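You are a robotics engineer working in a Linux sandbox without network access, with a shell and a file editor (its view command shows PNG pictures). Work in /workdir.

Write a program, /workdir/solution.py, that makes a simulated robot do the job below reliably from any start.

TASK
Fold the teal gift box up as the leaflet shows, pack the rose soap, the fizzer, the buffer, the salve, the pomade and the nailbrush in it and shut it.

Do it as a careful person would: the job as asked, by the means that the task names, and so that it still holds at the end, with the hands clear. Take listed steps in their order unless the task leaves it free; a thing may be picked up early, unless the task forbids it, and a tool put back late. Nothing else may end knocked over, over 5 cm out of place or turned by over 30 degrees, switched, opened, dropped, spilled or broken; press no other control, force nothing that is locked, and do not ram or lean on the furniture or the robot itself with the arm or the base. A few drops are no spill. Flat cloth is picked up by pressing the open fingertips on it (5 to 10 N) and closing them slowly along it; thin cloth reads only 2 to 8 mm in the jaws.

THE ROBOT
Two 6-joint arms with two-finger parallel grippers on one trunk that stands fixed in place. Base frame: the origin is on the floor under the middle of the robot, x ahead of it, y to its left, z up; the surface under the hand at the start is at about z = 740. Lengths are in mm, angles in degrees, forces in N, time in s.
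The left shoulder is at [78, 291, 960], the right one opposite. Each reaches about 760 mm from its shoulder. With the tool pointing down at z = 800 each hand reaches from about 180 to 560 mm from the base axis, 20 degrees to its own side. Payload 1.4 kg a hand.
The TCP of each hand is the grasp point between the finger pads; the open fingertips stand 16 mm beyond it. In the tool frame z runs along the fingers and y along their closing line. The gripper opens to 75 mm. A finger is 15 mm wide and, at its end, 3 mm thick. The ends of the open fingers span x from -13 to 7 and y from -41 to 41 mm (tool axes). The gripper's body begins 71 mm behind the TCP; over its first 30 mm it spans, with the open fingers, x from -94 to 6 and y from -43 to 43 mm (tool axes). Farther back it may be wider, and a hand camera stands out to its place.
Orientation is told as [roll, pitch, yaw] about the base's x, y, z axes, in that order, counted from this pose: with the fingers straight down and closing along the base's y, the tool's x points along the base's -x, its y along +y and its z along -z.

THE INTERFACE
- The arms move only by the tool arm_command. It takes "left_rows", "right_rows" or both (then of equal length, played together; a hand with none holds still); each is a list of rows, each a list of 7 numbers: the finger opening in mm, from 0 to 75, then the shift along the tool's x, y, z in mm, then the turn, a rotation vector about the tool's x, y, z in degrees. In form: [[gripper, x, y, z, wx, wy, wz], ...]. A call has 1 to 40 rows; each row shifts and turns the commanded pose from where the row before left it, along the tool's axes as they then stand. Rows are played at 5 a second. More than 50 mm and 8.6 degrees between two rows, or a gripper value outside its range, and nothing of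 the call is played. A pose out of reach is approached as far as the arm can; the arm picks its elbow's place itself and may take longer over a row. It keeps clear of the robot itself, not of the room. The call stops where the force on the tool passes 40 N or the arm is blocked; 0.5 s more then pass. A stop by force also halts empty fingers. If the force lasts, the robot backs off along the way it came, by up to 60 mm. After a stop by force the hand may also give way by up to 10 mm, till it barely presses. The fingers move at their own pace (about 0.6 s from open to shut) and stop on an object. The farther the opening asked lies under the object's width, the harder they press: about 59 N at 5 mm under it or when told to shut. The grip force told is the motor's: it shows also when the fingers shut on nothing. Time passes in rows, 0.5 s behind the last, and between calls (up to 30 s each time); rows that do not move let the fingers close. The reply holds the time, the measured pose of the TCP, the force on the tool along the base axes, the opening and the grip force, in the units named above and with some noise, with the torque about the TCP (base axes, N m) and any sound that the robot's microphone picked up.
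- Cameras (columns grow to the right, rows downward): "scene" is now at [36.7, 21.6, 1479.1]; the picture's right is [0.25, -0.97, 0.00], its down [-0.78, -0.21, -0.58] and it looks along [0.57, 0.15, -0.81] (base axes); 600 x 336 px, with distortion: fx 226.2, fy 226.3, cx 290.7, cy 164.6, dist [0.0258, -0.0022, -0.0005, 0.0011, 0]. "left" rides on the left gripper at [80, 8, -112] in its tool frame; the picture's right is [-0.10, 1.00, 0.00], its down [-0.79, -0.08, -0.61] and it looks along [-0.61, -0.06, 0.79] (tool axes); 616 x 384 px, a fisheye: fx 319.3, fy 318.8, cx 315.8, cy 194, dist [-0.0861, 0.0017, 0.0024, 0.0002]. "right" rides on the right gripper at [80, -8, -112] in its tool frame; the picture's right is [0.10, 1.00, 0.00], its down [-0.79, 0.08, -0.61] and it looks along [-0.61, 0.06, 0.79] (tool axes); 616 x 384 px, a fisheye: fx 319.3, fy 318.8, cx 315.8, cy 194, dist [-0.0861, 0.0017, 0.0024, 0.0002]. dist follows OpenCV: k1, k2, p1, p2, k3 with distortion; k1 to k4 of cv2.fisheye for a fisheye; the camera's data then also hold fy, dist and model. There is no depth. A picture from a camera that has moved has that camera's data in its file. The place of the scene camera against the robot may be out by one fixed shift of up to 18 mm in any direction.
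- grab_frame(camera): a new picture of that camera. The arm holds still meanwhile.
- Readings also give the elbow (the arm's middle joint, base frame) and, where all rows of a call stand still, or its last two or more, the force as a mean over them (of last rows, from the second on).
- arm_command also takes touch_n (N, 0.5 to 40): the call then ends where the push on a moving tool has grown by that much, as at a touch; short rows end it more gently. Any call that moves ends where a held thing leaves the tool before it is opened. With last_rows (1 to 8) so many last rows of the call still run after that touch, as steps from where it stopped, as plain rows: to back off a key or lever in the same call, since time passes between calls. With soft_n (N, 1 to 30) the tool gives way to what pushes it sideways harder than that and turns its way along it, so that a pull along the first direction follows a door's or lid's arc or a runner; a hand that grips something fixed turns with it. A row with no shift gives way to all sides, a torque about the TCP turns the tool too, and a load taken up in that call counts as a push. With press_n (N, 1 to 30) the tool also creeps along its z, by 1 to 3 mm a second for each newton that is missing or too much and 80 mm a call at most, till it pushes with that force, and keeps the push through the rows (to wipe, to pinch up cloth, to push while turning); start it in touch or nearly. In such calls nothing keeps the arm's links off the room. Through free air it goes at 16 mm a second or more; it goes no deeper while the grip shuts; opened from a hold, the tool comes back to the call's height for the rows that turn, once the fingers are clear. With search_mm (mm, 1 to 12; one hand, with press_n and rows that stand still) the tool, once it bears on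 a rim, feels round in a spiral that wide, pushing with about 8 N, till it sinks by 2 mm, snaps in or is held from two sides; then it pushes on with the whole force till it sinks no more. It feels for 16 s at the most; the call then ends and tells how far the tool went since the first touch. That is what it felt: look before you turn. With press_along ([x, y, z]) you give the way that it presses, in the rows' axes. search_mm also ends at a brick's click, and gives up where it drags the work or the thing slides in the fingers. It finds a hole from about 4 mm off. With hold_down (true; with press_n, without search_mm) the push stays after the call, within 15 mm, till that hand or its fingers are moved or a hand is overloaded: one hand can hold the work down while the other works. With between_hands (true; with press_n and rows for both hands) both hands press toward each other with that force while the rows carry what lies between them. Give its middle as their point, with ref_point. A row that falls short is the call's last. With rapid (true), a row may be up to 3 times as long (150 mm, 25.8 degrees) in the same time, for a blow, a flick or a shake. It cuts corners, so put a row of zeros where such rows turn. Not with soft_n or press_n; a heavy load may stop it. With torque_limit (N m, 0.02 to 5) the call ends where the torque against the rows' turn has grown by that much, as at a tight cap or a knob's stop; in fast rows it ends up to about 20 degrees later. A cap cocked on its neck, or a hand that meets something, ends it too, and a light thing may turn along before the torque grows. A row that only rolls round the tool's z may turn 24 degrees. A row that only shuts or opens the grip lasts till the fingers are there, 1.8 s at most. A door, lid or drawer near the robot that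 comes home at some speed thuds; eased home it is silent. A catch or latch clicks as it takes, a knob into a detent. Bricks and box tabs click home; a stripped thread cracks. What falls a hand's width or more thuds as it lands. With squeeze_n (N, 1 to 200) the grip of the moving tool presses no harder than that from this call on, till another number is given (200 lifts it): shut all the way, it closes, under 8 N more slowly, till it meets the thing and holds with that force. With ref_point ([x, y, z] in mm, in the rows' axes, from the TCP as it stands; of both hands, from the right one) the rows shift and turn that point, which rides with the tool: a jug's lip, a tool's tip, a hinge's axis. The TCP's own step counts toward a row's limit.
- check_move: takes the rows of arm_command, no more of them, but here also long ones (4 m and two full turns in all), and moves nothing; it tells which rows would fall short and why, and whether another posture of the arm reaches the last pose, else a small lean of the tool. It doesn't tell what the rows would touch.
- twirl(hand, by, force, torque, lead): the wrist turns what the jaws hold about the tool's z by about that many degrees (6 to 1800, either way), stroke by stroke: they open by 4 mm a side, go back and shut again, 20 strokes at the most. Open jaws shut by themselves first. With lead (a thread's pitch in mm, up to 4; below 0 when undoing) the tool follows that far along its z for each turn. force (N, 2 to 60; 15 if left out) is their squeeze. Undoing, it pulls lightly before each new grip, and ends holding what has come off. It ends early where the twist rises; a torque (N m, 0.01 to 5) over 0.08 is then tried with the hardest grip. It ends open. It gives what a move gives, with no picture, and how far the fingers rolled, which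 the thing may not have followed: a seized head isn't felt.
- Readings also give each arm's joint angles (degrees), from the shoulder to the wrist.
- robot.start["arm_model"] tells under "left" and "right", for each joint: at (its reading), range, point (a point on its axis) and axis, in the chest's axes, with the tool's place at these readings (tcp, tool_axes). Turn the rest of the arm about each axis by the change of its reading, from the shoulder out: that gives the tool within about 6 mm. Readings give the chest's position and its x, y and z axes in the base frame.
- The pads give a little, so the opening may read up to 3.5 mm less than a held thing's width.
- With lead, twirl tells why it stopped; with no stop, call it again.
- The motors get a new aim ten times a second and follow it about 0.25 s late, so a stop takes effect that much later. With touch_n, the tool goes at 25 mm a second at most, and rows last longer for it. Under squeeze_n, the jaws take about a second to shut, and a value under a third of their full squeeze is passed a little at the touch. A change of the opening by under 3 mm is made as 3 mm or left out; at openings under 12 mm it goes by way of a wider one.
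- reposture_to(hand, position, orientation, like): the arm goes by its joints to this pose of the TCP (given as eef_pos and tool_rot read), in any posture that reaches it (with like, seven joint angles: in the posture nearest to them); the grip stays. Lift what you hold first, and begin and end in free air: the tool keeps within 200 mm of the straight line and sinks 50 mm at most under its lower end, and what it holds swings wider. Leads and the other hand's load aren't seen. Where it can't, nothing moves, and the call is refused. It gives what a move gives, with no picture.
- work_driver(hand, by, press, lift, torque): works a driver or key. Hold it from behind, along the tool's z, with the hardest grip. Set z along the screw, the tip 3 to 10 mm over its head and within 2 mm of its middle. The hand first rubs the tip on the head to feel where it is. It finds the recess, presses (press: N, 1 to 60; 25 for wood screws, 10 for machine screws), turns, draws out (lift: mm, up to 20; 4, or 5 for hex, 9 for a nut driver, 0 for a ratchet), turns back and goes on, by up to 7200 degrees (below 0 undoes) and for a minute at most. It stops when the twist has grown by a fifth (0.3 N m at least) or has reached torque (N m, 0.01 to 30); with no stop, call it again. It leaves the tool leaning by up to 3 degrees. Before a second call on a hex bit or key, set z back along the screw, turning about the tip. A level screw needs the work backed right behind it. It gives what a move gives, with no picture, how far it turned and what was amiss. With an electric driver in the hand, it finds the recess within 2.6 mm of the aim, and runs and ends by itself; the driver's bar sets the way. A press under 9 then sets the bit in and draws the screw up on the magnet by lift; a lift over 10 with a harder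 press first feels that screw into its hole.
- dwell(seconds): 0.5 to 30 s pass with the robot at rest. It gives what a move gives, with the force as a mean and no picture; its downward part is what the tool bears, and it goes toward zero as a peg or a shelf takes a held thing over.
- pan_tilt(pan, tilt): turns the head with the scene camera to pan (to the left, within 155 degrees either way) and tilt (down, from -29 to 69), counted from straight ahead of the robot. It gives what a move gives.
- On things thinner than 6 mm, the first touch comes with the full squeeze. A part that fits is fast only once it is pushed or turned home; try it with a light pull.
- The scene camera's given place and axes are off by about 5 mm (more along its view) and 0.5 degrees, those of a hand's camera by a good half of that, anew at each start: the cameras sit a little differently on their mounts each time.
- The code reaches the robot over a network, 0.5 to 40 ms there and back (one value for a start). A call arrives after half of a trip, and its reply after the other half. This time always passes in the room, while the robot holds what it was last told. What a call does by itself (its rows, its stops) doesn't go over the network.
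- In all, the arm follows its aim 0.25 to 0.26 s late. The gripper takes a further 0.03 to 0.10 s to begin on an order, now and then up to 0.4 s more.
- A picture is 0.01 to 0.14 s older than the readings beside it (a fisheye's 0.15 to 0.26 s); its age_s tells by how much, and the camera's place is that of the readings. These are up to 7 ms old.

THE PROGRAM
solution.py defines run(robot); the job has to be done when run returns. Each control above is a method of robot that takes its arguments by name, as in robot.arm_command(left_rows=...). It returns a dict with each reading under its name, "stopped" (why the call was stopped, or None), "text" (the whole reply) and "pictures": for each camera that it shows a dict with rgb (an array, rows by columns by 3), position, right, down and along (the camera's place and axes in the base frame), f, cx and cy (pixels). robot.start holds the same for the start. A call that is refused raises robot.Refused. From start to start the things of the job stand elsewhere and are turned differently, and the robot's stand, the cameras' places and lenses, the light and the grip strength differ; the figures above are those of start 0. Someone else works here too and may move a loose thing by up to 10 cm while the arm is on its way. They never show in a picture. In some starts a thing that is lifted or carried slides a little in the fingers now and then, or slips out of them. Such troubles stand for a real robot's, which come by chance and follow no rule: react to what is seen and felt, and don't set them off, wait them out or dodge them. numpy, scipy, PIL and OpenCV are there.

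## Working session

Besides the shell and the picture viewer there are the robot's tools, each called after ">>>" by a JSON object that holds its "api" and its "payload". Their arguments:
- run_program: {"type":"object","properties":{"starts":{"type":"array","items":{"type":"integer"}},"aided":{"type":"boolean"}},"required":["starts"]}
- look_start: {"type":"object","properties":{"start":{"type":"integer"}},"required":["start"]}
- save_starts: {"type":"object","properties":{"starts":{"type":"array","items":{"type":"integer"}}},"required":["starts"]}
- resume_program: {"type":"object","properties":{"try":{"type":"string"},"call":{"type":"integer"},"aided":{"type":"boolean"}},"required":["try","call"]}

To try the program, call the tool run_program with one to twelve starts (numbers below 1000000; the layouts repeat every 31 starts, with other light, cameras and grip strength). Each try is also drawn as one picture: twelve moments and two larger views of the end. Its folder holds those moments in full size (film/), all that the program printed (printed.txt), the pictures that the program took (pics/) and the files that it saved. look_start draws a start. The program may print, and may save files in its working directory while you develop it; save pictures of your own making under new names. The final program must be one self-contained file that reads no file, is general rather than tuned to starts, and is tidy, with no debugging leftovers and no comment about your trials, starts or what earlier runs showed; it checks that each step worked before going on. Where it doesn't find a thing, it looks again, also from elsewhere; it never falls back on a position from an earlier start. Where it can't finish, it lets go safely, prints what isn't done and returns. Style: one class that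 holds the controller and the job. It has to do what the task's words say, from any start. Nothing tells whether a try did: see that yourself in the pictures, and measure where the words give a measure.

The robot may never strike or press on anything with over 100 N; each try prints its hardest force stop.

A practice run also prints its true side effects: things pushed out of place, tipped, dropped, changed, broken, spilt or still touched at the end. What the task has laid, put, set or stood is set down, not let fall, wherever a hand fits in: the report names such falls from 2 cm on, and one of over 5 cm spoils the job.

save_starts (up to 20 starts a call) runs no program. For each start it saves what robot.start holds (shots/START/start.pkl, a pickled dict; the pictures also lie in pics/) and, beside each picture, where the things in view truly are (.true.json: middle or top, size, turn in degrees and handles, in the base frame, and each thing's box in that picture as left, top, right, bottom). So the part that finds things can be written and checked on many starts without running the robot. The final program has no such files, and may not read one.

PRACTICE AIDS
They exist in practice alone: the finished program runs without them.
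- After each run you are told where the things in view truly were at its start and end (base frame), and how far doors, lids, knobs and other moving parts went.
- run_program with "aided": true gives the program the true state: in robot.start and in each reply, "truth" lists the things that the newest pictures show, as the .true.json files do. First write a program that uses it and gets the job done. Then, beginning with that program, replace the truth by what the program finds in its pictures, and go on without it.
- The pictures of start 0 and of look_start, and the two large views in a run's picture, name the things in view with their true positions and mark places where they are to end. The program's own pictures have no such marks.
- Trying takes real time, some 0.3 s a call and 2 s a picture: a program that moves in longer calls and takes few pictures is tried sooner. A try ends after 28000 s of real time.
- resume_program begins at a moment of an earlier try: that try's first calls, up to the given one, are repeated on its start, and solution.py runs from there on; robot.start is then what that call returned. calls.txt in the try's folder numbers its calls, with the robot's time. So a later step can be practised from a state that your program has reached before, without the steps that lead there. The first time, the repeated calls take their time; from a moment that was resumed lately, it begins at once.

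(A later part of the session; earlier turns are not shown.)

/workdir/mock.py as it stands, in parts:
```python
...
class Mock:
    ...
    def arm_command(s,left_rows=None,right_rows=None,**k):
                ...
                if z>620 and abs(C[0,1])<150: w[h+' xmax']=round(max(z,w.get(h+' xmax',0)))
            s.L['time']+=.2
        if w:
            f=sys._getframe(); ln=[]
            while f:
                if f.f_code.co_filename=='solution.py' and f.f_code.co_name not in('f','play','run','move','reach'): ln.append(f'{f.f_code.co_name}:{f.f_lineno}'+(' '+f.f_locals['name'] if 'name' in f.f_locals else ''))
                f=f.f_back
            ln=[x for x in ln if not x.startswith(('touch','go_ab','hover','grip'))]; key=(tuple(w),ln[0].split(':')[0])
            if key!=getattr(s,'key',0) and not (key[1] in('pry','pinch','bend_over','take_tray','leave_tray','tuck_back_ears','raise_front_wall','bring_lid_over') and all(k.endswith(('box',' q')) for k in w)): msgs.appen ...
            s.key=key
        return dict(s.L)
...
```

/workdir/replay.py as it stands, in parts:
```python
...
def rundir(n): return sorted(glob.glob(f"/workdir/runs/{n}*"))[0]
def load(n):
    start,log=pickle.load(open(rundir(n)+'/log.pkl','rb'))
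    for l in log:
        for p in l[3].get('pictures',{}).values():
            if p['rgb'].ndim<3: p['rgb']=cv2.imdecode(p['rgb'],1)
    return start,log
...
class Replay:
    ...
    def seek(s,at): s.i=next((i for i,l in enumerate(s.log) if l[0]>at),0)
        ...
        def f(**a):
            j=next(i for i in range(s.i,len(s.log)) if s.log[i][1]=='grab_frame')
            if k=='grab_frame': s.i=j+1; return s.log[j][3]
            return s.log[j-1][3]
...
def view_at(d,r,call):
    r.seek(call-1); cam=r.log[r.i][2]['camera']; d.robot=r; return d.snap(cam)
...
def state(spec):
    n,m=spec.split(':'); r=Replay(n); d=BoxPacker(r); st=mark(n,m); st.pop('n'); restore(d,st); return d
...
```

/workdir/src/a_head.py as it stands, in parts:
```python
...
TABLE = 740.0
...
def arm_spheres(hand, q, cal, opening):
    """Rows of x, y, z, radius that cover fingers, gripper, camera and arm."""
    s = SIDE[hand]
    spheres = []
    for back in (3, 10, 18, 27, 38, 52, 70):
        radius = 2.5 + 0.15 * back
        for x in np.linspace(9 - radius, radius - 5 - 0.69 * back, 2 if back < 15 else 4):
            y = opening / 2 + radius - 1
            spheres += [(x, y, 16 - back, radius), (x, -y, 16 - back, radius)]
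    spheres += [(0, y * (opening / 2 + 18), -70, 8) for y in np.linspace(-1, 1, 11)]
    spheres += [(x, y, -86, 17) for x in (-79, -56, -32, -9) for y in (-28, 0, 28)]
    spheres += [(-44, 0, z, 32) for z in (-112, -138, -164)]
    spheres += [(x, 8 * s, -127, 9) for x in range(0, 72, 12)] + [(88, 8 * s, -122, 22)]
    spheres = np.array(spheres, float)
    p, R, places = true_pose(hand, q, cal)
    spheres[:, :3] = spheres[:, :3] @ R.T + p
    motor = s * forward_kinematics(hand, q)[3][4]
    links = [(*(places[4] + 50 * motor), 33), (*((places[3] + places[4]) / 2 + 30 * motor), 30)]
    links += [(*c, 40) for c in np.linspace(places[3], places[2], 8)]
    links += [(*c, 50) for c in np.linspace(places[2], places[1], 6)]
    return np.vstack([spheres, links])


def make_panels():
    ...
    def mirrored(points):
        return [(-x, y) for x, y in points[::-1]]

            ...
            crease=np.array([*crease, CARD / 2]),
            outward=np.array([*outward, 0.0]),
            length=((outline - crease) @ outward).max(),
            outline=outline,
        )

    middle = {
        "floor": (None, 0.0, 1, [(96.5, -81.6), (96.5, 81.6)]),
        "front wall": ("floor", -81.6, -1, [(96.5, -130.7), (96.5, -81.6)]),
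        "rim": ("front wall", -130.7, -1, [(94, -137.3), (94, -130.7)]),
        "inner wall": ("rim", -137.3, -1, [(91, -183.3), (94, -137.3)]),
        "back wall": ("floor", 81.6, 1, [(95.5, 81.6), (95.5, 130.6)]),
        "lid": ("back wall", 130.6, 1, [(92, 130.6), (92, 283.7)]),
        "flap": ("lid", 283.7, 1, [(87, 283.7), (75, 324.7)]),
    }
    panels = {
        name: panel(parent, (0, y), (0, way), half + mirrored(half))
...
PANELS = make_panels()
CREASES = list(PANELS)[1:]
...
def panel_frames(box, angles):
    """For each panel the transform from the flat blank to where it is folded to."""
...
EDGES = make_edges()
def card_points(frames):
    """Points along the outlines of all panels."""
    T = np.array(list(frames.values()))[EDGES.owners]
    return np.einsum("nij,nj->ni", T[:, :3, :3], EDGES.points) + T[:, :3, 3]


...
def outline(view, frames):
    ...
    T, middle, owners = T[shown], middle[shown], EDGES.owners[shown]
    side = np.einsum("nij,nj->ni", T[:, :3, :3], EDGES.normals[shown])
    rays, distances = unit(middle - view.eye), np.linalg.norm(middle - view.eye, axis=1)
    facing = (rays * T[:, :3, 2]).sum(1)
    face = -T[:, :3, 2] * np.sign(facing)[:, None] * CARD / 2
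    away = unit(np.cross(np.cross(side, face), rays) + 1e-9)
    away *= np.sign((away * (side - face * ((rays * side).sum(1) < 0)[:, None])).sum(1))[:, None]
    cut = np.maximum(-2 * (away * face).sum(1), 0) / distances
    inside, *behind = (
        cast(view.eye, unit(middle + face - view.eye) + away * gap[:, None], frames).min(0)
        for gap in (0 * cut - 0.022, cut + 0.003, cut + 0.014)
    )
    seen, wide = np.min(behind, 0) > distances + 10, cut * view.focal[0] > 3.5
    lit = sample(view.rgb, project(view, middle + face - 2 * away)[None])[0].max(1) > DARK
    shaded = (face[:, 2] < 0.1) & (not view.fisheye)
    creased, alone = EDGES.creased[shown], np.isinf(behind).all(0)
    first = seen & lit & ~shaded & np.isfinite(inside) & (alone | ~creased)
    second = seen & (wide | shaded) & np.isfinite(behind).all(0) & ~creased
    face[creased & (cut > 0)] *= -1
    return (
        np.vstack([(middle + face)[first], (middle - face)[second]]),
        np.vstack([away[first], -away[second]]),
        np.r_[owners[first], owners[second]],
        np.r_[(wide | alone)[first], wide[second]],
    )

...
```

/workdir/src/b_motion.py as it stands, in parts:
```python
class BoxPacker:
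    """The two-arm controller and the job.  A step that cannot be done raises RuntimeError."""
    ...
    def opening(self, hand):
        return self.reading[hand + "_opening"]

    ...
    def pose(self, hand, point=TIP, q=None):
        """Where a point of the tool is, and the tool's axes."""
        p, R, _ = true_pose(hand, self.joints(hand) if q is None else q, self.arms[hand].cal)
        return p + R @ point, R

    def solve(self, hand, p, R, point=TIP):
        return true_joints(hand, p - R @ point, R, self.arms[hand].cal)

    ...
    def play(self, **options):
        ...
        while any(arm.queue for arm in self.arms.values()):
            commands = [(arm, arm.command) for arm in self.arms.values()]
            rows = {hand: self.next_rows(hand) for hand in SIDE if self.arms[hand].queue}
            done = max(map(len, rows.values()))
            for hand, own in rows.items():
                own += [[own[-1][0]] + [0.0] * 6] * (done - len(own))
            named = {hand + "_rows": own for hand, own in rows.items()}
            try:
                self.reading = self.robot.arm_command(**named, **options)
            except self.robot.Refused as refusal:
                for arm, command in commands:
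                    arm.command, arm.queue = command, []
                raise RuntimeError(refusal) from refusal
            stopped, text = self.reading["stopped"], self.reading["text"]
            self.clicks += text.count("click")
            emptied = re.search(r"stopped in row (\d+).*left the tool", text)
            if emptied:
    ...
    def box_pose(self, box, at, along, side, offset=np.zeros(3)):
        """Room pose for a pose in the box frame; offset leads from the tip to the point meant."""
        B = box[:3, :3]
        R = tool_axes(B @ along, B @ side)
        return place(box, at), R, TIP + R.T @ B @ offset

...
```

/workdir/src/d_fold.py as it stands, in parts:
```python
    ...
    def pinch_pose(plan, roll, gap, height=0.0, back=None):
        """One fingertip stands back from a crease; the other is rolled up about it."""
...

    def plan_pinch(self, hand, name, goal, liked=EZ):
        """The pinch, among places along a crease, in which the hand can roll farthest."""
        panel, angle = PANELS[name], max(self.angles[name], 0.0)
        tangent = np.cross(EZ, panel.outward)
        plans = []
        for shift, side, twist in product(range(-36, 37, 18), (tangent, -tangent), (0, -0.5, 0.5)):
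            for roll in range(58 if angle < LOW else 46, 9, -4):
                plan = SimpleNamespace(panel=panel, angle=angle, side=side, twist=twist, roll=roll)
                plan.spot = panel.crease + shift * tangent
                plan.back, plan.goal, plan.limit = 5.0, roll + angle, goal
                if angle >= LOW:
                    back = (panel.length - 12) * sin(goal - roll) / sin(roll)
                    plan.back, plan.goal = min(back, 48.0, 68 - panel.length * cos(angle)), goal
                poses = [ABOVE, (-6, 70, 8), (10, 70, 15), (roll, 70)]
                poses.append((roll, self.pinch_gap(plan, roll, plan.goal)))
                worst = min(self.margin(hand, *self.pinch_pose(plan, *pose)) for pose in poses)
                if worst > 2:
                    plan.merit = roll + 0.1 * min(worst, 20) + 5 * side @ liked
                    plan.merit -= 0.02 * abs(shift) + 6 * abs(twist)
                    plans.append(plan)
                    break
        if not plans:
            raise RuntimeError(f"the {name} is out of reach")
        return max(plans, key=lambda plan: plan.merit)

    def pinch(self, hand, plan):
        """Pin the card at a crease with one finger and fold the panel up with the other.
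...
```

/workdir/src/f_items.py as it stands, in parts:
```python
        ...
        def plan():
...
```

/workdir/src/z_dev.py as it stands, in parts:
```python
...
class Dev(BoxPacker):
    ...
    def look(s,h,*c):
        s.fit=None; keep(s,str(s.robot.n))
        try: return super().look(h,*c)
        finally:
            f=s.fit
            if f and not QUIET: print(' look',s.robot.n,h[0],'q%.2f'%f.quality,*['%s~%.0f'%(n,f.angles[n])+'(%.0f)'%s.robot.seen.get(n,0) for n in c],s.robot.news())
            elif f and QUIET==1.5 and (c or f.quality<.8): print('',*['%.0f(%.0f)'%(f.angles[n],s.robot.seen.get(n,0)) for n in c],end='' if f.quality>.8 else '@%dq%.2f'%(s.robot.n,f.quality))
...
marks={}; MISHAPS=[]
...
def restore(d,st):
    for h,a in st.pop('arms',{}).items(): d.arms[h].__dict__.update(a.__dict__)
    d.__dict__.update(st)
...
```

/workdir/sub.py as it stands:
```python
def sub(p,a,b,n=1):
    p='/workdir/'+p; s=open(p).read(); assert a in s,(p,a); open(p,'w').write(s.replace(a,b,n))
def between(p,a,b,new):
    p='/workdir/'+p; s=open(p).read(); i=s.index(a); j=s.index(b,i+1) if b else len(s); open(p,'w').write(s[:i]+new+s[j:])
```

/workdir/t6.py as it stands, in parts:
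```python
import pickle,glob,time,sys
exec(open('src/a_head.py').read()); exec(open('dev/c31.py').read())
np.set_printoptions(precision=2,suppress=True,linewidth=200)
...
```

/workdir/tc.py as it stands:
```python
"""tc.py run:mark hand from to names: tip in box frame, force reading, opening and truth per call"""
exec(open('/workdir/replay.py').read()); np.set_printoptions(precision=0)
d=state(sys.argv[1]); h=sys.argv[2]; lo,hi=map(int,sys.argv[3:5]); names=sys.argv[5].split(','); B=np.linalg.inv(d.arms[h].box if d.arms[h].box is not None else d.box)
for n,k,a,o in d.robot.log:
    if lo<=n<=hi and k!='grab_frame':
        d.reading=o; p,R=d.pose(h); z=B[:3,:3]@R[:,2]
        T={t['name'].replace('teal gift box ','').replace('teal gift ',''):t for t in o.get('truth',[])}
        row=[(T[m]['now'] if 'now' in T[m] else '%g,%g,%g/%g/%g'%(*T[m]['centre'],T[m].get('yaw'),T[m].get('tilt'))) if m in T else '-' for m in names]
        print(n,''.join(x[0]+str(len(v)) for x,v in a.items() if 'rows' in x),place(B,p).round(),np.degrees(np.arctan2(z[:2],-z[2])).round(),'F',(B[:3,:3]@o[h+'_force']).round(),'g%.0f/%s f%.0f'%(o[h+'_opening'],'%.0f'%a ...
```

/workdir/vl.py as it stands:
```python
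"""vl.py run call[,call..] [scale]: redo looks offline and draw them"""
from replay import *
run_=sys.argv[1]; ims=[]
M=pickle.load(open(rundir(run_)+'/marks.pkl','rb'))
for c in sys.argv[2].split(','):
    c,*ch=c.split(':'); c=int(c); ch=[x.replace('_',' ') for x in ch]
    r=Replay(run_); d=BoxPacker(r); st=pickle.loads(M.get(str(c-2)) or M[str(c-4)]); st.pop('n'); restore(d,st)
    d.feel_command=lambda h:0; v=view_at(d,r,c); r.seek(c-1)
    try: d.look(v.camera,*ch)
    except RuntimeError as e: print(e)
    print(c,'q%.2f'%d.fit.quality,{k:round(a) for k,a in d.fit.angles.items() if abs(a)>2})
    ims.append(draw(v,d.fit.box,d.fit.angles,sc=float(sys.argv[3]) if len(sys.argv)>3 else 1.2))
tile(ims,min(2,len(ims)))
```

View /workdir/v/a.png

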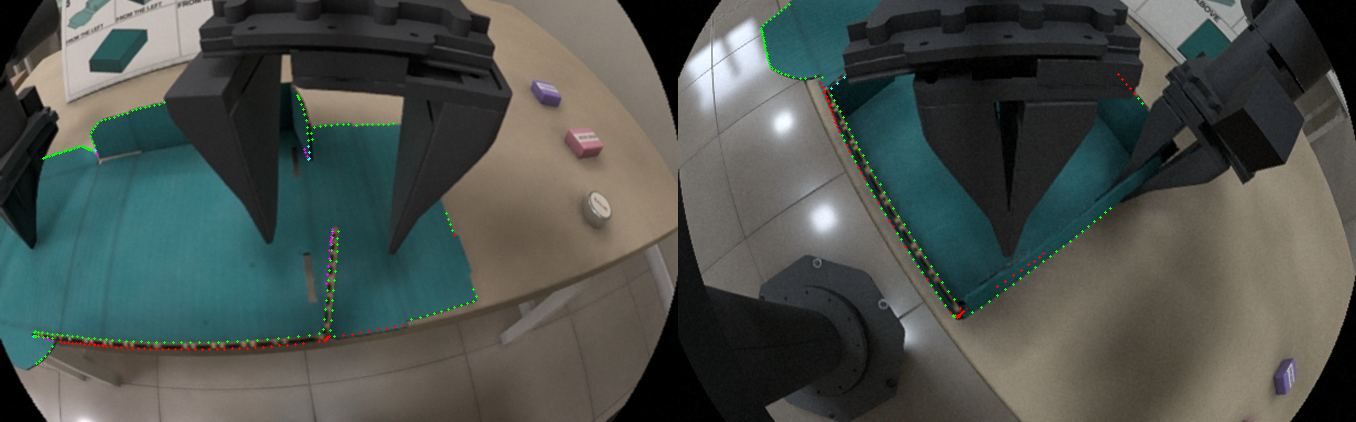

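```bash
cd /workdir && cat > al.py <<'EOF'
"""al.py run [qmax] [last call]: redo the looks of a run offline; print the poor or changed ones"""
from replay import *
import re as _re
run_=sys.argv[1]; lim=float((sys.argv+[.82])[2]); last=int((sys.argv+[9999,9999])[3]); M=pickle.load(open(rundir(run_)+'/marks.pkl','rb')); r=Replay(run_); Q=[]; E=[]
for c,q,rest in _re.findall(r'look (\d+) . q(\d\.\d\d)(.*)',open(rundir(run_)+'/trace.txt').read()):
    c=int(c); ch=[(x.strip(),int(a),int(t)) for x,a,t in _re.findall(r'([a-z ]+)~(-?\d+)\((-?\d+)',rest)]
    if c>last: break
    d=BoxPacker(r); st=pickle.loads(M.get(str(c-2)) or M[str(c-4)]); st.pop('n'); restore(d,st); d.feel_command=lambda h:0
    v=view_at(d,r,c); r.seek(c-1)
    with suppress(RuntimeError): d.look(v.camera,*[n for n,_,_ in ch])
    Q.append((float(q),d.fit.quality)); E+=[(a-t,d.fit.angles[n]-t) for n,a,t in ch if abs(a-t)<7]
    if d.fit.quality<lim or any(abs(d.fit.angles[n]-a)>2.5 for n,a,t in ch): print(c,q,'>%.2f'%d.fit.quality,*['%s %d>%.0f(%d)'%(n,a,d.fit.angles[n],t) for n,a,t in ch],end='; ')
print('\nmean q %.3f %.3f'%tuple(np.mean(Q,0)),'rms %.2f %.2f'%tuple(np.sqrt(np.mean(np.square(E),0))))
EOF
python3 - <<'EOF'
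from sub import *
sub('src/a_head.py','''    first = seen & lit & ~shaded & np.isfinite(inside) & (alone | ~creased)
''','''    bare = np.isfinite(inside) & (inside > 0.85 * distances)
    first = seen & lit & ~shaded & bare & (alone | ~creased)
''')
EOF
(python3 al.py 087_start33 .85 > /tmp/a1 &  python3 al.py 087_start59 .85 1200 > /tmp/a2; wait);  (python3 al.py 087_start6 .85 1140 > /tmp/a3 &  python3 al.py 087_start21 .85 1120 > /tmp/a4; wait); cat /tmp/a[1-4]
```

```text
447 0.79 >0.82 far front ear 81>81(81); 460 0.70 >0.74 near front ear 77>77(77); 492 0.75 >0.76 near back ear 77>77(77); 601 0.71 >0.75; 703 1.00 >0.78 near wing 90>90(90); 
mean q 0.953 0.960 rms 1.13 1.06
492 0.81 >0.82 far front ear 76>76(0); 505 0.65 >0.67 near front ear 77>77(76); 541 0.77 >0.76 near back ear 81>81(76); 
mean q 0.933 0.955 rms 2.84 2.85
486 0.80 >0.79 far front ear 76>76(76); 863 0.70 >0.83 far wing 91>91(92); 1136 0.87 >0.70; 
mean q 0.931 0.954 rms 1.32 1.22
450 0.83 >0.83 far front ear 76>76(76); 499 0.76 >0.79 near back ear 76>76(76); 627 0.79 >0.85; 
mean q 0.931 0.960 rms 1.27 1.32
```

```bash
cd /workdir && python3 vl.py 087_start59 505:near_front_ear 2.4 | cut -c1-150; python3 -c "
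import cv2; i=cv2.imread('v/a.png'); cv2.imwrite('v/a.png',i[480:860,350:1478])"
```

```text
505 q0.67 {'near wall': 75, 'near front ear': 77, 'far wall': 80, 'far front ear': 77, 'far back ear': -3}
```

View /workdir/v/a.png

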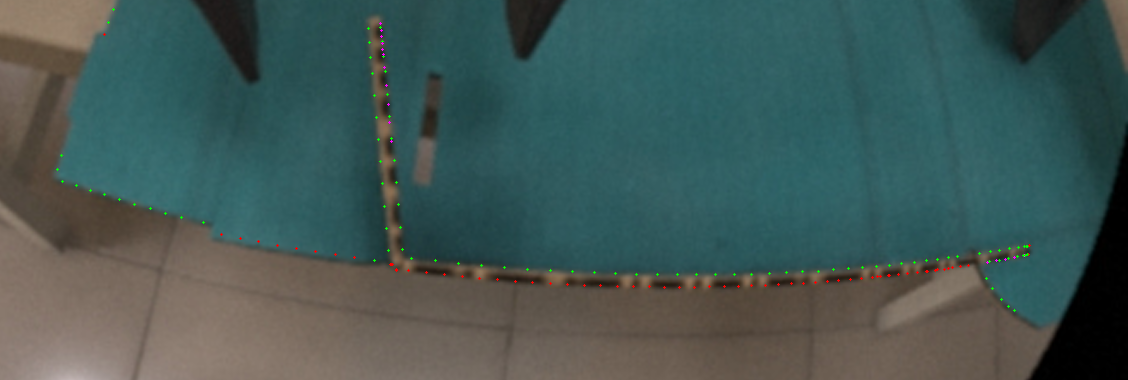

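```bash
cd /workdir && python3 - <<'EOF'
from sub import *
sub('src/a_head.py','''    inside, *behind = (''','''    inside, brink, *behind = (''')
sub('src/a_head.py','''(0 * cut - 0.022, cut + 0.003''','''(0 * cut - 0.022, 0 * cut - 0.008, cut + 0.003''')
sub('src/a_head.py','''(inside > 0.85 * distances)''','''(np.minimum(inside, brink) > 0.85 * distances)''')
sub('src/a_head.py','''[(96.5, -130.7), (96.5, -81.6)]''','''[(97.7, -130.7), (97.7, -81.6)]''')
EOF
(python3 al.py 087_start33 .85 > /tmp/a1 &  python3 al.py 087_start59 .85 1200 > /tmp/a2; wait);  (python3 al.py 087_start6 .85 1140 > /tmp/a3 &  python3 al.py 087_start21 .85 1120 > /tmp/a4; wait); cat /tmp/a[1-4]
```

```text
520 0.91 >0.94 inner wall -3>-0(0); 601 0.71 >0.83; 
mean q 0.953 0.970 rms 1.13 0.92

mean q 0.933 0.963 rms 2.84 2.76
595 0.89 >0.93 inner wall 22>25(26); 1136 0.87 >0.70; 
mean q 0.931 0.963 rms 1.32 1.06

mean q 0.931 0.968 rms 1.27 1.17
```

```bash
cd /workdir && for s in 33 59 6 21; do echo "#### $s"; sed -n '/== front/,/== near_wing/p' runs/087_start$s/trace.txt | grep "roll_in\|lock_tabs\|!!" | sed 's/box=[^ ]*//; s/ e [-0-9 ]* F/ F/; s/roll_in . at//; s/lock_tabs . at/L/; s/inner wall/iw/; s/front wall/fw/; s/[a-z]* [a-z]* ear=[0-9]*//g; s/near wall/nw/; s/far wall/Fw/; s/ g0\/0 f[0-9]*//; s/^ . //; s/ f[0-9]* / /' | awk '{printf "%s;", $0}' | tr -s ' ' | cut -c1-2000; echo; done
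```

```text
#### 33
564 43 -83 42 F -1 4 -2 g49/48 fw=92 Fw=78;565 43 -47 69 F -0 1 -4 g46/47 rim=3 iw=69;567 43 -47 66 F -0 1 -5 g46/47 iw=74;569 43 -48 64 F -0 1 -7 g46/47 iw=78 fw=90;571 43 -47 60 F -0 1 -9 g46/47 iw=82 rim=5;573 42 -48 57 F -0 1 -10 g46/45 iw=85;575 42 -47 55 F -0 1 -11 g44/43 iw=89;577 43 -47 53 F -0 0 -11 g41/42 rim=6 iw=92 Fw=79;579 43 -49 50 F -0 -0 -12 g41/39 iw=96;581 42 -51 44 F -0 -1 -10 g37/37 iw=104 rim=10 Fw=81;583 42 -53 40 F -0 -1 -10 g34/34 iw=110 rim=12;585 43 -55 38 F -0 -1 -11 g32/32 iw=114 Fw=83;587 43 -56 36 F -0 -1 -11 g31/31 iw=116;589 43 -58 33 F -1 -2 -10 g31/31 iw=119 rim=14 Fw=84;591 43 -56 26 F -0 0 -4 g30/31 iw=126;592 42 -85 26 F -1 1 -6 g21/20 rim=30 Fw=86;593 43 -86 26 F -0 1 -5 g15/14 iw=124 rim=42;594 43 -86 26 F -0 1 -5 g10/9 rim=50;595 44 -85 25 F 0 1 -5 g8/5 iw=122 rim=57;598 L 20 31 90 F 0 1 2 ;599 L -70 -65 76 F 0 -2 -3 nw=88;602 L -69 -77 66 F -0 -2 -2 ;603 L -70 -78 63 F -0 -2 -2 ;604 L -70 -78 57 F -1 -3 -8 Fw=88;606 L -69 -78 57 F -1 -4 -19 rim=60;610 L -70 -79 56 F -1 -3 -22 ; !! 612 heard: click, click;613 L -70 -79 55 F -1 -2 -3 ;614 L -59 -19 111 F -0 1 1 ;617 L 20 -80 81 F 0 -0 -0 g40/40 ;

#### 59
628 41 -85 42 F -0 4 -2 g49/48 rim=2 iw=61;629 41 -49 70 F 0 2 -6 g46/47 rim=4 iw=71;631 42 -49 67 F -0 2 -7 g46/47 iw=76 nw=77;633 41 -48 63 F -0 2 -8 g46/47 iw=80;635 41 -48 59 F -0 1 -9 g46/46 iw=85 rim=6;637 41 -48 58 F -0 1 -11 g46/45 iw=87;639 41 -48 55 F -0 1 -12 g44/43 iw=89 nw=79;641 41 -48 53 F -0 0 -12 g41/41 iw=94 rim=8;643 41 -50 46 F -0 -1 -11 g38/38 iw=103 rim=10 nw=81;645 41 -53 42 F -0 -1 -10 g35/34 iw=108 rim=12;647 41 -53 39 F -0 -1 -9 g32/33 iw=113 nw=83;649 42 -56 38 F -0 -1 -10 g32/32 iw=115 rim=13;651 41 -56 34 F -0 -2 -10 g32/31 iw=119 nw=84 rim=15;653 43 -57 26 F -0 0 -4 g31/31 iw=125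 rim=17 nw=86;654 42 -86 26 F -1 1 -5 g22/20 rim=29;655 43 -87 27 F -0 1 -5 g16/14 rim=39;656 43 -86 26 F -0 1 -4 g11/9 iw=124 rim=49 nw=87;657 43 -87 25 F -0 1 -4 g9/5 rim=55;660 L 18 31 87 F 0 0 2 iw=123 rim=57 ;661 L -72 -66 75 F 0 -1 -2 Fw=88;664 L -71 -78 66 F 1 -2 -3 ;665 L -68 -80 64 F 0 -2 -3 ;666 L -71 -76 63 F 0 -0 1 ;667 L -72 -77 62 F 0 -1 -1 ;668 L -73 -77 54 F 0 -2 -8 ;670 L -75 -78 54 F 0 -3 -18 ;674 L -76 -77 53 F 0 -3 -22 ;678 L -76 -78 52 F -0 -3 -25 ;682 L -78 -77 50 F -0 -3 -26 ;686 L -78 -77 47 F -0 -2 -28 rim=72; !! 688 heard: click, click;689 L -73 -78 53 F -0 -1 -3 ;690 L -62 -19 108 F 0 1 1 ;693 L 21 -81 79 F 0 -0 1 g40/40 ;

#### 6
629 42 -82 42 F -1 3 -1 g48/48 iw=57 fw=93;630 42 -46 70 F -0 1 -5 g48/47 rim=3 iw=67 ;632 42 -46 68 F -0 1 -6 g48/47 iw=69 ;634 42 -45 66 F -0 1 -7 g48/47 iw=72 ;636 42 -44 64 F -0 1 -8 g48/47 iw=74 ;638 42 -43 61 F -0 0 -10 g48/47 iw=77 rim=5 fw=95;640 42 -42 60 F -0 0 -12 g46/46 iw=78;642 42 -42 58 F -0 0 -12 g46/45 iw=80;644 42 -43 57 F -0 -0 -13 g46/45 iw=82 Fw=78 rim=6;646 42 -42 56 F -0 -0 -14 g43/44 iw=83;648 42 -43 56 F -0 -0 -15 g43/43 Fw=80;650 42 -43 55 F -0 -0 -17 g43/42 iw=85;652 42 -44 54 F -0 -0 -18 g43/42 fw=93 rim=8 Fw=81;654 42 -44 53 F -0 -0 -18 g40/41 iw=88;656 42 -45 52 F -0 -0 -19 g40/40 iw=90 Fw=83;658 41 -46 50 F -0 -1 -20 g40/39 iw=92;660 42 -46 49 F -0 -1 -20 g38/38 iw=94 fw=92 Fw=85;662 42 -47 48 F -0 -1 -21 g38/37 iw=97 Fw=86;664 36 -54 6 F -1 -4 -6 g35/36 iw=126 fw=90 rim=21;666 34 -56 13 F 1 -1 1 g32/31 ;667 34 -85 13 F 0 1 0 g26/20 rim=29;668 35 -87 13 F 2 1 1 g18/14 iw=124 rim=44;669 36 -87 13 F 1 1 1 g12/9 rim=52;670 36 -86 13 F 1 1 1 g10/5 rim=56;673 L 21 31 89 F 0 1 2 rim=58 Fw=88 ;674 L -70 -64 74 F -0 -2 -3 nw=88;677 L -69 -78 64 F 0 -2 -2 ;678 L -69 -80 57 F 0 -2 -8 ;680 L -70 -80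 57 F 0 -3 -19 ;684 L -72 -79 54 F 0 -3 -22 ; !! 686 heard: click, click;687 L -68 -79 56 F -0 -2 -3 ;688 L -59 -19 107 F -1 2 3 ;691 L 20 -80 80 F 0 -0 0 g40/40 ;

#### 21
588 42 -82 43 F -0 3 -1 g48/48 fw=93;589 43 -46 71 F 0 1 -4 g48/47 rim=3 iw=67 ;591 43 -46 70 F 0 1 -5 g48/47 iw=70 fw=91;593 43 -47 68 F -0 1 -7 g48/47 iw=72 ;595 43 -45 65 F -0 1 -8 g48/47 iw=75 Fw=76;597 43 -44 63 F -0 0 -9 g48/47 iw=77 rim=4;599 43 -43 60 F -0 0 -11 g45/46 iw=82;601 43 -43 58 F -0 0 -12 g45/45 iw=84 Fw=78 ;603 43 -43 56 F -0 0 -14 g45/44 iw=86 rim=6;605 42 -43 55 F -0 -0 -14 g43/43 iw=87 Fw=80;607 43 -44 53 F -0 -0 -16 g43/41 iw=90;609 43 -44 51 F 0 -0 -16 g40/39 iw=94 Fw=81;611 42 -49 40 F -0 -1 -12 g37/37 iw=110 rim=12;613 43 -53 34 F -0 -2 -11 g33/32 iw=115 Fw=83 rim=15;615 44 -55 33 F -0 -2 -12 g31/30 iw=120 Fw=84;617 44 -55 24 F -0 0 -4 g30/31 rim=20 iw=124 Fw=86;618 43 -84 23 F -1 1 -6 g22/20 iw=126 rim=30;619 44 -84 24 F -0 1 -5 g16/14 rim=40;620 44 -84 23 F -0 1 -5 g12/9 iw=124 rim=49;621 44 -84 23 F -0 1 -5 g9/5 rim=55 Fw=88;624 L 20 32 89 F 0 0 2 iw=122 ;625 L -70 -66 75 F 0 -1 -2 nw=88;628 L -70 -78 65 F 0 -2 -2 ;629 L -70 -80 58 F 0 -3 -9 rim=58;631 L -72 -80 57 F 0 -3 -19 rim=60;635 L -73 -79 55 F 0 -3 -23 ;639 L -75 -79 53 F 0 -3 -25 ;643 L -75 -79 51 F 0 -2 -27 ;647 L -76 -79 50 F 0 -2 -29 rim=72; !! 649 heard: click, click;650 L -70 -79 56 F 0 -2 -4 fw=89;651 L -60 -20 110 F -0 2 3 ;654 L 21 -81 81 F 0 0 -0 g40/40 ;
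```

```bash
cd /workdir && cat > /tmp/t.py <<'EOF'
exec(open('/workdir/replay.py').read())
for s in (21,33,6,59):
  M=pickle.load(open(rundir(f'087_start{s}')+'/marks.pkl','rb'))
  for m in ('flap','back_wall','pack','shut'):
    a=pickle.loads(M[m])['angles']; print(s,m,*['%.0f'%a[k] for k in ('near wing','far wing','flap','back wall','lid','near back ear','far back ear')],end=' | ')
  print()
EOF
python3 /tmp/t.py
```

```text
21 flap 92 93 -0 -0 -0 76 75 | 21 back_wall 92 77 60 0 -0 78 75 | 21 pack 91 73 58 33 -0 94 95 | 21 shut 91 75 58 32 -0 92 94 | 
33 flap 90 91 -1 -0 -0 76 79 | 33 back_wall 90 91 55 -0 -0 79 80 | 33 pack 89 90 54 34 -0 93 95 | 33 shut 90 91 54 34 -0 94 95 | 
6 flap 92 91 -0 -0 0 74 81 | 6 back_wall 91 92 55 -0 -0 77 79 | 6 pack 91 91 54 33 -0 93 94 | 6 shut 92 92 54 33 -0 93 92 | 
59 flap 90 93 -1 0 0 82 77 | 59 back_wall 91 93 53 -0 -0 79 78 | 59 pack 90 93 51 33 -0 94 93 | 59 shut 90 93 51 33 -0 92 92 | 
```

```bash
cd /workdir && sed -n '/MISHAP 1198/,$p' runs/087_start59/trace.txt | grep -v "release\|square_rim\|insist\|^$\|Could" | grep "=\|look\|MISH\| F[0-9]" | sed 's/ F [-0-9 ]* g.* f[0-9]* / /; s/[a-z]* [a-z]* ear=[0-9]*//g; s/bring_lid_over/blo/' | cut -c1-130 | head -60
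```

```text
 MISHAP 1198 the lid does not stay shut [('shut', 1621)]
 look 1209 l q0.97 
 look 1222 l q0.80 back wall~50(87) lid~49(50) 
 . 1227 blo r at -0 102 234 e -0 -1 -1 flap=38
 . 1230 blo r at 0 -21 99 e 0 -3 -1 box=394,82,y179,t0 lid=72 near wing=94
 . 1232 blo l at 0 -120 128 e 0 0 3 far wing=87 near wall=91
 look 1234 l q0.90 lid~68(72) 
 . 1239 tuck_flap l at 0 -72 97 e 0 -1 3 box=394,80,y179,t0 flap=48 lid=75
 . 1242 tuck_flap r at 3 88 42 e 3 2 -0 flap=50 lid=77
 . 1243 tuck_flap r at 3 88 41 e 3 2 -1 flap=52
 . 1244 tuck_flap r at 3 89 40 e 3 3 -2 box=394,78,y179,t0 flap=55 lid=79
 . 1245 tuck_flap r at 3 91 38 e 4 5 -4 box=394,76,y179,t0 flap=59
 . 1247 tuck_flap r at 3 94 37 e 4 8 -5 box=394,74,y179,t0
 . 1248 tuck_flap r at 4 96 35 e 4 10 -7 box=394,71,y179,t0 flap=61
 . 1250 tuck_flap r at 6 99 33 e 6 13 -9 box=394,69,y179,t0
 . 1251 tuck_flap l at -0 -62 67 e -0 8 5 box=394,67,y180,t0 flap=66 lid=83
 . 1252 press_lid r at 3 86 39 e 3 -0 -3 box=394,79,y179,t0 rim=89 flap=28 back wall=90
 . 1257 press_lid l at -0 -52 109 e 1 -0 1 box=394,81,y179,t0 flap=36 back wall=87 lid=70
 . 1260 shut l at 1 -52 114 e 2 0 4 near wing=92
 look 1263 l q0.88 lid~73(70) 
 MISHAP 1263 the lid does not stay shut [('shut', 1621)]
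 look 1274 l q0.95 
 look 1287 l q0.80 back wall~51(87) lid~49(51) 
 . 1295 blo r at 0 -35 160 e 0 -17 61 box=391,82,y178,t11 lid=57 near wing=90
 . 1297 blo l at -1 -121 126 e -0 -1 1 box=395,103,y-179,t0 far wing=90
 look 1299 l q0.99 lid~49(58) lid=58
 MISHAP 1299 the lid does not come over [('shut', 1609), ('blo', 1552)]
 F397,100/1 . 1308 take_tray l at 1 -80 86 e 1 -2 1 far wall=92
 look 1310 l q0.71 
 . 1311 take_tray l at -1 -79 18 e -0 -1 0 
 . 1313 take_tray l at 1 -80 18 e 1 -2 -0 box=391,87,y-179,t0
 look 1315 l q0.93 
 . 1317 grip l at -2 -78 16 e 0 -1 -1 rim=87
 look 1322 l q0.95 
 look 1335 l q0.82 back wall~78(74) lid~17(53) 
 . 1345 blo r at 0 -46 184 e 0 -28 85 lid=61 box=389,92,y-180,t21 near wing=86
 . 1346 blo l at 1 -93 52 e 1 -14 0 lid=60
 . 1347 blo l at -0 -120 126 e -0 0 1 lid=58 near wing=85 far wing=85
 look 1349 l q0.68 lid~52(58) box=389,91,y-180,t19
 MISHAP 1349 the lid does not come over [('shut', 1609), ('blo', 1552)]
 F396,109/6 . 1358 take_tray l at -0 -81 86 e 0 -3 1 near wall=89 far wall=89 
 look 1360 l q0.96 
 . 1366 take_tray l at -0 -90 25 e -0 -12 7 box=389,98,y-179,t0 inner wall=93 rim=88
 look 1368 l q0.95 
 . 1370 grip l at -0 -79 25 e -1 -12 7 rim=86
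 look 1375 l q0.99 
 look 1386 l q0.96 back wall~42(74) lid~36(53) 
 . 1393 blo r at 2 176 224 e 2 -2 3 lid=41
 . 1396 blo r at -2 -46 180 e -2 -28 81 box=386,101,y179,t20 lid=60
 . 1397 blo l at -1 -93 50 e -1 -14 -2 lid=58
 . 1398 blo l at 2 -121 127 e 2 -1 2 box=387,99,y180,t18
 look 1400 l q0.87 lid~57(56) lid=56
 . 1402 tuck_flap l at -2 -99 158 e -2 -32 9 box=395,105,y-180,t0 flap=-18 lid=61 far wing=96 near wing=94
 . 1403 tuck_flap l at -0 -64 142 e -0 2 -7 box=395,81,y179,t0 flap=-67 lid=69
 . 1404 tuck_flap l at -2 -71 143 e -2 -5 -6 flap=-59 far wing=94
 . 1405 tuck_flap l at -1 -70 148 e -1 -3 -1 near wing=93 far wing=92
 . 1406 tuck_flap l at -0 -78 107 e -0 -0 3 box=394,57,y179,t0 flap=-22 lid=75
 . 1407 tuck_flap r at 3 -20 126 e 3 -2 1 flap=-14 lid=70 far wing=90
 . 1408 tuck_flap r at 4 81 64 e 4 -5 22 box=395,59,y179,t0 flap=-42 lid=72 back wall=90  
 . 1409 tuck_flap r at 4 80 61 e 4 -6 19 flap=-50 lid=82 back wall=88
```

```bash
cd /workdir
cat > /tmp/e.py <<'EOF'
from sub import *
# pinch clearance
sub('src/d_fold.py','''    def plan_pinch(self''','''    def elbow_room(self, hand, name, plan):
        """How far the opened hand stays from the other raised panels at the end of a pinch."""
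        q = self.solve(hand, *self.box_pose(self.box, *self.pinch_pose(plan, plan.roll, 35)))
        if q is None:
            return -99.0
        spheres = arm_spheres(hand, q, self.arms[hand].cal, 35)
        card = card_points(panel_frames(self.box, self.angles))
        card = card[(card[:, 2] > TABLE + 10) & (EDGES.carried[EDGES.owners, CREASES.index(name)] == 0)]
        gaps = np.linalg.norm(spheres[:, :3] - card[:, None], axis=2) - spheres[:, 3]
        return gaps.min(initial=10.0)

    def plan_pinch(self''')
sub('src/d_fold.py','''                    plan.merit -= 0.02 * abs(shift) + 6 * abs(twist)
''','''                    plan.merit += self.elbow_room(hand, name, plan)
                    plan.merit -= 0.02 * abs(shift) + 6 * abs(twist)
''')
EOF
PYTHONPATH=. python3 /tmp/e.py; cat > /tmp/t.py <<'EOF'
exec(open('/workdir/replay.py').read())
import re as _re
for s in (21,33,59):
  run_=f'087_start{s}'; M=pickle.load(open(rundir(run_)+'/marks.pkl','rb')); r=Replay(run_); prev={}
  for c,h,name in _re.findall(r'look (\d+) (.) q\S+ (flap|near wall|far wing|inner wall)~',open(rundir(run_)+'/trace.txt').read()):
    c=int(c); d=BoxPacker(r); st=pickle.loads(M.get(str(c-2)) or M[str(c-4)]); st.pop('n'); restore(d,st); h={'l':'left','r':'right'}[h]
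    if name in prev:
      card=card_points(panel_frames(d.box,d.angles)); card=card[(card[:,2]>750)&(EDGES.carried[EDGES.owners,CREASES.index(name)]==0)]; G=[]
      for n,k,a,o in r.log:
        if prev[name]<n<c and k=='arm_command':
            d.reading=o; S=d.spheres(h); g=np.linalg.norm(S[:,:3]-card[:,None],axis=2)-S[:,3]; G.append((round(g.min()),n,round(d.opening(h)),int(g.min(0).argmin())))
      d.angles[name]=45; p=d.plan_pinch(h,name,108 if name=='flap' else 143)
      if min(G)[0]<14: print(s,name,min(G),'new',p.spot,p.side,p.twist,p.roll,'%.0f'%d.elbow_room(h,name,p))
    prev[name]=c
EOF
python3 /tmp/t.py
```

```text
21 inner wall (10, 553, 43, 32) new [   0.  -137.3    1.5] [-1. -0.  0.] -0.5 46 10
21 inner wall (11, 566, 22, 32) new [   0.  -137.3    1.5] [-1. -0.  0.] -0.5 46 10
33 inner wall (8, 529, 43, 32) new [ -18.  -137.3    1.5] [-1. -0.  0.] 0 46 10
33 inner wall (11, 542, 23, 32) new [ -18.  -137.3    1.5] [-1. -0.  0.] 0 46 10
59 inner wall (11, 595, 48, 39) new [   0.  -137.3    1.5] [-1. -0.  0.] -0.5 46 10
59 inner wall (13, 610, 23, 80) new [   0.  -137.3    1.5] [-1. -0.  0.] -0.5 46 10
```

```bash
cd /workdir && python3 tc.py 087_start21:851 left 846 852 "lid flap,right lid wing,lid,box"; grep "look 8[1-5]" runs/087_start21/trace.txt | sed 's/.*look/look/'
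```

```text
846 l4 [ -3. 268.   9.] [-1. 20.] F [-3.  3. 20.] g37/37 f0 98.8 93.4 -0.0 392,-100,742/-2/0
847 l4 [ -3. 267.  11.] [-1. 27.] F [-3.  2. 21.] g37/38 f0 104.0 93.4 -0.0 392,-100,742/-2/0
848 l4 [ -2. 266.  13.] [-1. 34.] F [-3.  4. 21.] g40/41 f0 103.4 93.4 -0.0 392,-100,742/-2/0
849 l4 [ -0. 263.  16.] [-1. 41.] F [-7.  6. 21.] g42/43 f0 105.2 88.0 0.0 392,-100,742/-2/0
850 l2 [  3. 261.  17.] [-1. 44.] F [-6.  6. 22.] g42/43 f0 107.5 80.7 0.0 392,-100,742/-2/0
851 l22 [  0. 277.  68.] [-0.  0.] F [ 3. -1. -1.] g75/75 f0 59.0 74.1 0.0 389,-101,742/-2/0
852  [  1. 277.  68.] [-0.  0.] F [ 3. -2. -1.] g75/ f0 59.0 74.1 0.0 389,-101,742/-2/0
look 812 l q0.70 far wing~93(93) far wing=93
look 815 l q0.99 flap~-0(0) 
look 827 l q0.98 flap~28(27) box=392,-103,y-2,t0 flap=27
look 839 l q0.93 flap~44(44) box=392,-101,y-2,t0 flap=44
look 853 l q0.97 flap~60(59) box=389,-101,y-2,t0 flap=59 far wing=74
look 857 r q0.98 
```

```bash
cd /workdir && cat > /tmp/t2.py <<'EOF'
exec(open('/workdir/replay.py').read())
for s,m,lo,hi in ((21,851,847,850),(33,842,839,841),(6,892,889,891),(59,900,897,899)):
  d=state(f'087_start{s}:{m}'); h=d.lid_hand
  card=card_points(panel_frames(d.arms[h].box,d.angles)); card=card[(card[:,2]>765)&(EDGES.owners==list(PANELS).index('far wing'))]
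  for n,k,a,o in d.robot.log:
    if lo<=n<=hi:
        d.reading=o; p,R=d.pose(h,np.zeros(3)); L=(card-p)@R; i=np.argsort(L[:,2])[[0,3,7]]; print(s,n,'g%.0f'%d.opening(h),*L[i].round())
EOF
python3 /tmp/t2.py; ls runs/087_start21/film | head -20
```

```text
21 847 g37 [-91. -65. -52.] [-91. -80. -51.] [-92. -96. -50.]
21 848 g40 [-91. -82. -59.] [-91. -73. -58.] [-91. -52. -55.]
21 849 g42 [-86. -83. -65.] [-86. -68. -62.] [-87. -48. -57.]
21 850 g42 [-79. -81. -66.] [-80. -66. -63.] [-82. -46. -57.]
00_0s.png
01_109s.png
02_376s.png
03_645s.png
04_1053s.png
05_1571s.png
06_1965s.png
07_2159s.png
08_2185s.png
09_2201s.png
10_2225s.png
11_2233s.pngTraceback (most recent call last):
  File "/tmp/t2.py", line 3, in <module>
    d=state(f'087_start{s}:{m}'); h=d.lid_hand
  File "<string>", line 40, in state
  File "<string>", line 12, in mark
KeyError: '842'
```

```bash
cd /workdir && python3 - <<'EOF'
from sub import *
sub('src/a_head.py','''    spheres += [(0, y * (opening / 2 + 18), -70, 8) for y in np.linspace(-1, 1, 11)]
''','''    for y in np.linspace(-1, 1, 11) * (opening / 2 + 18):
        spheres += [(0, y, -70, 8), (-86, y, -66, 8)]
''')
EOF
python3 /tmp/t.py | grep -v inner
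```

```text
21 flap (5, 849, 42, 49) new [-18.  283.7   1.5] [-1.  0.  0.] 0 46 10
```

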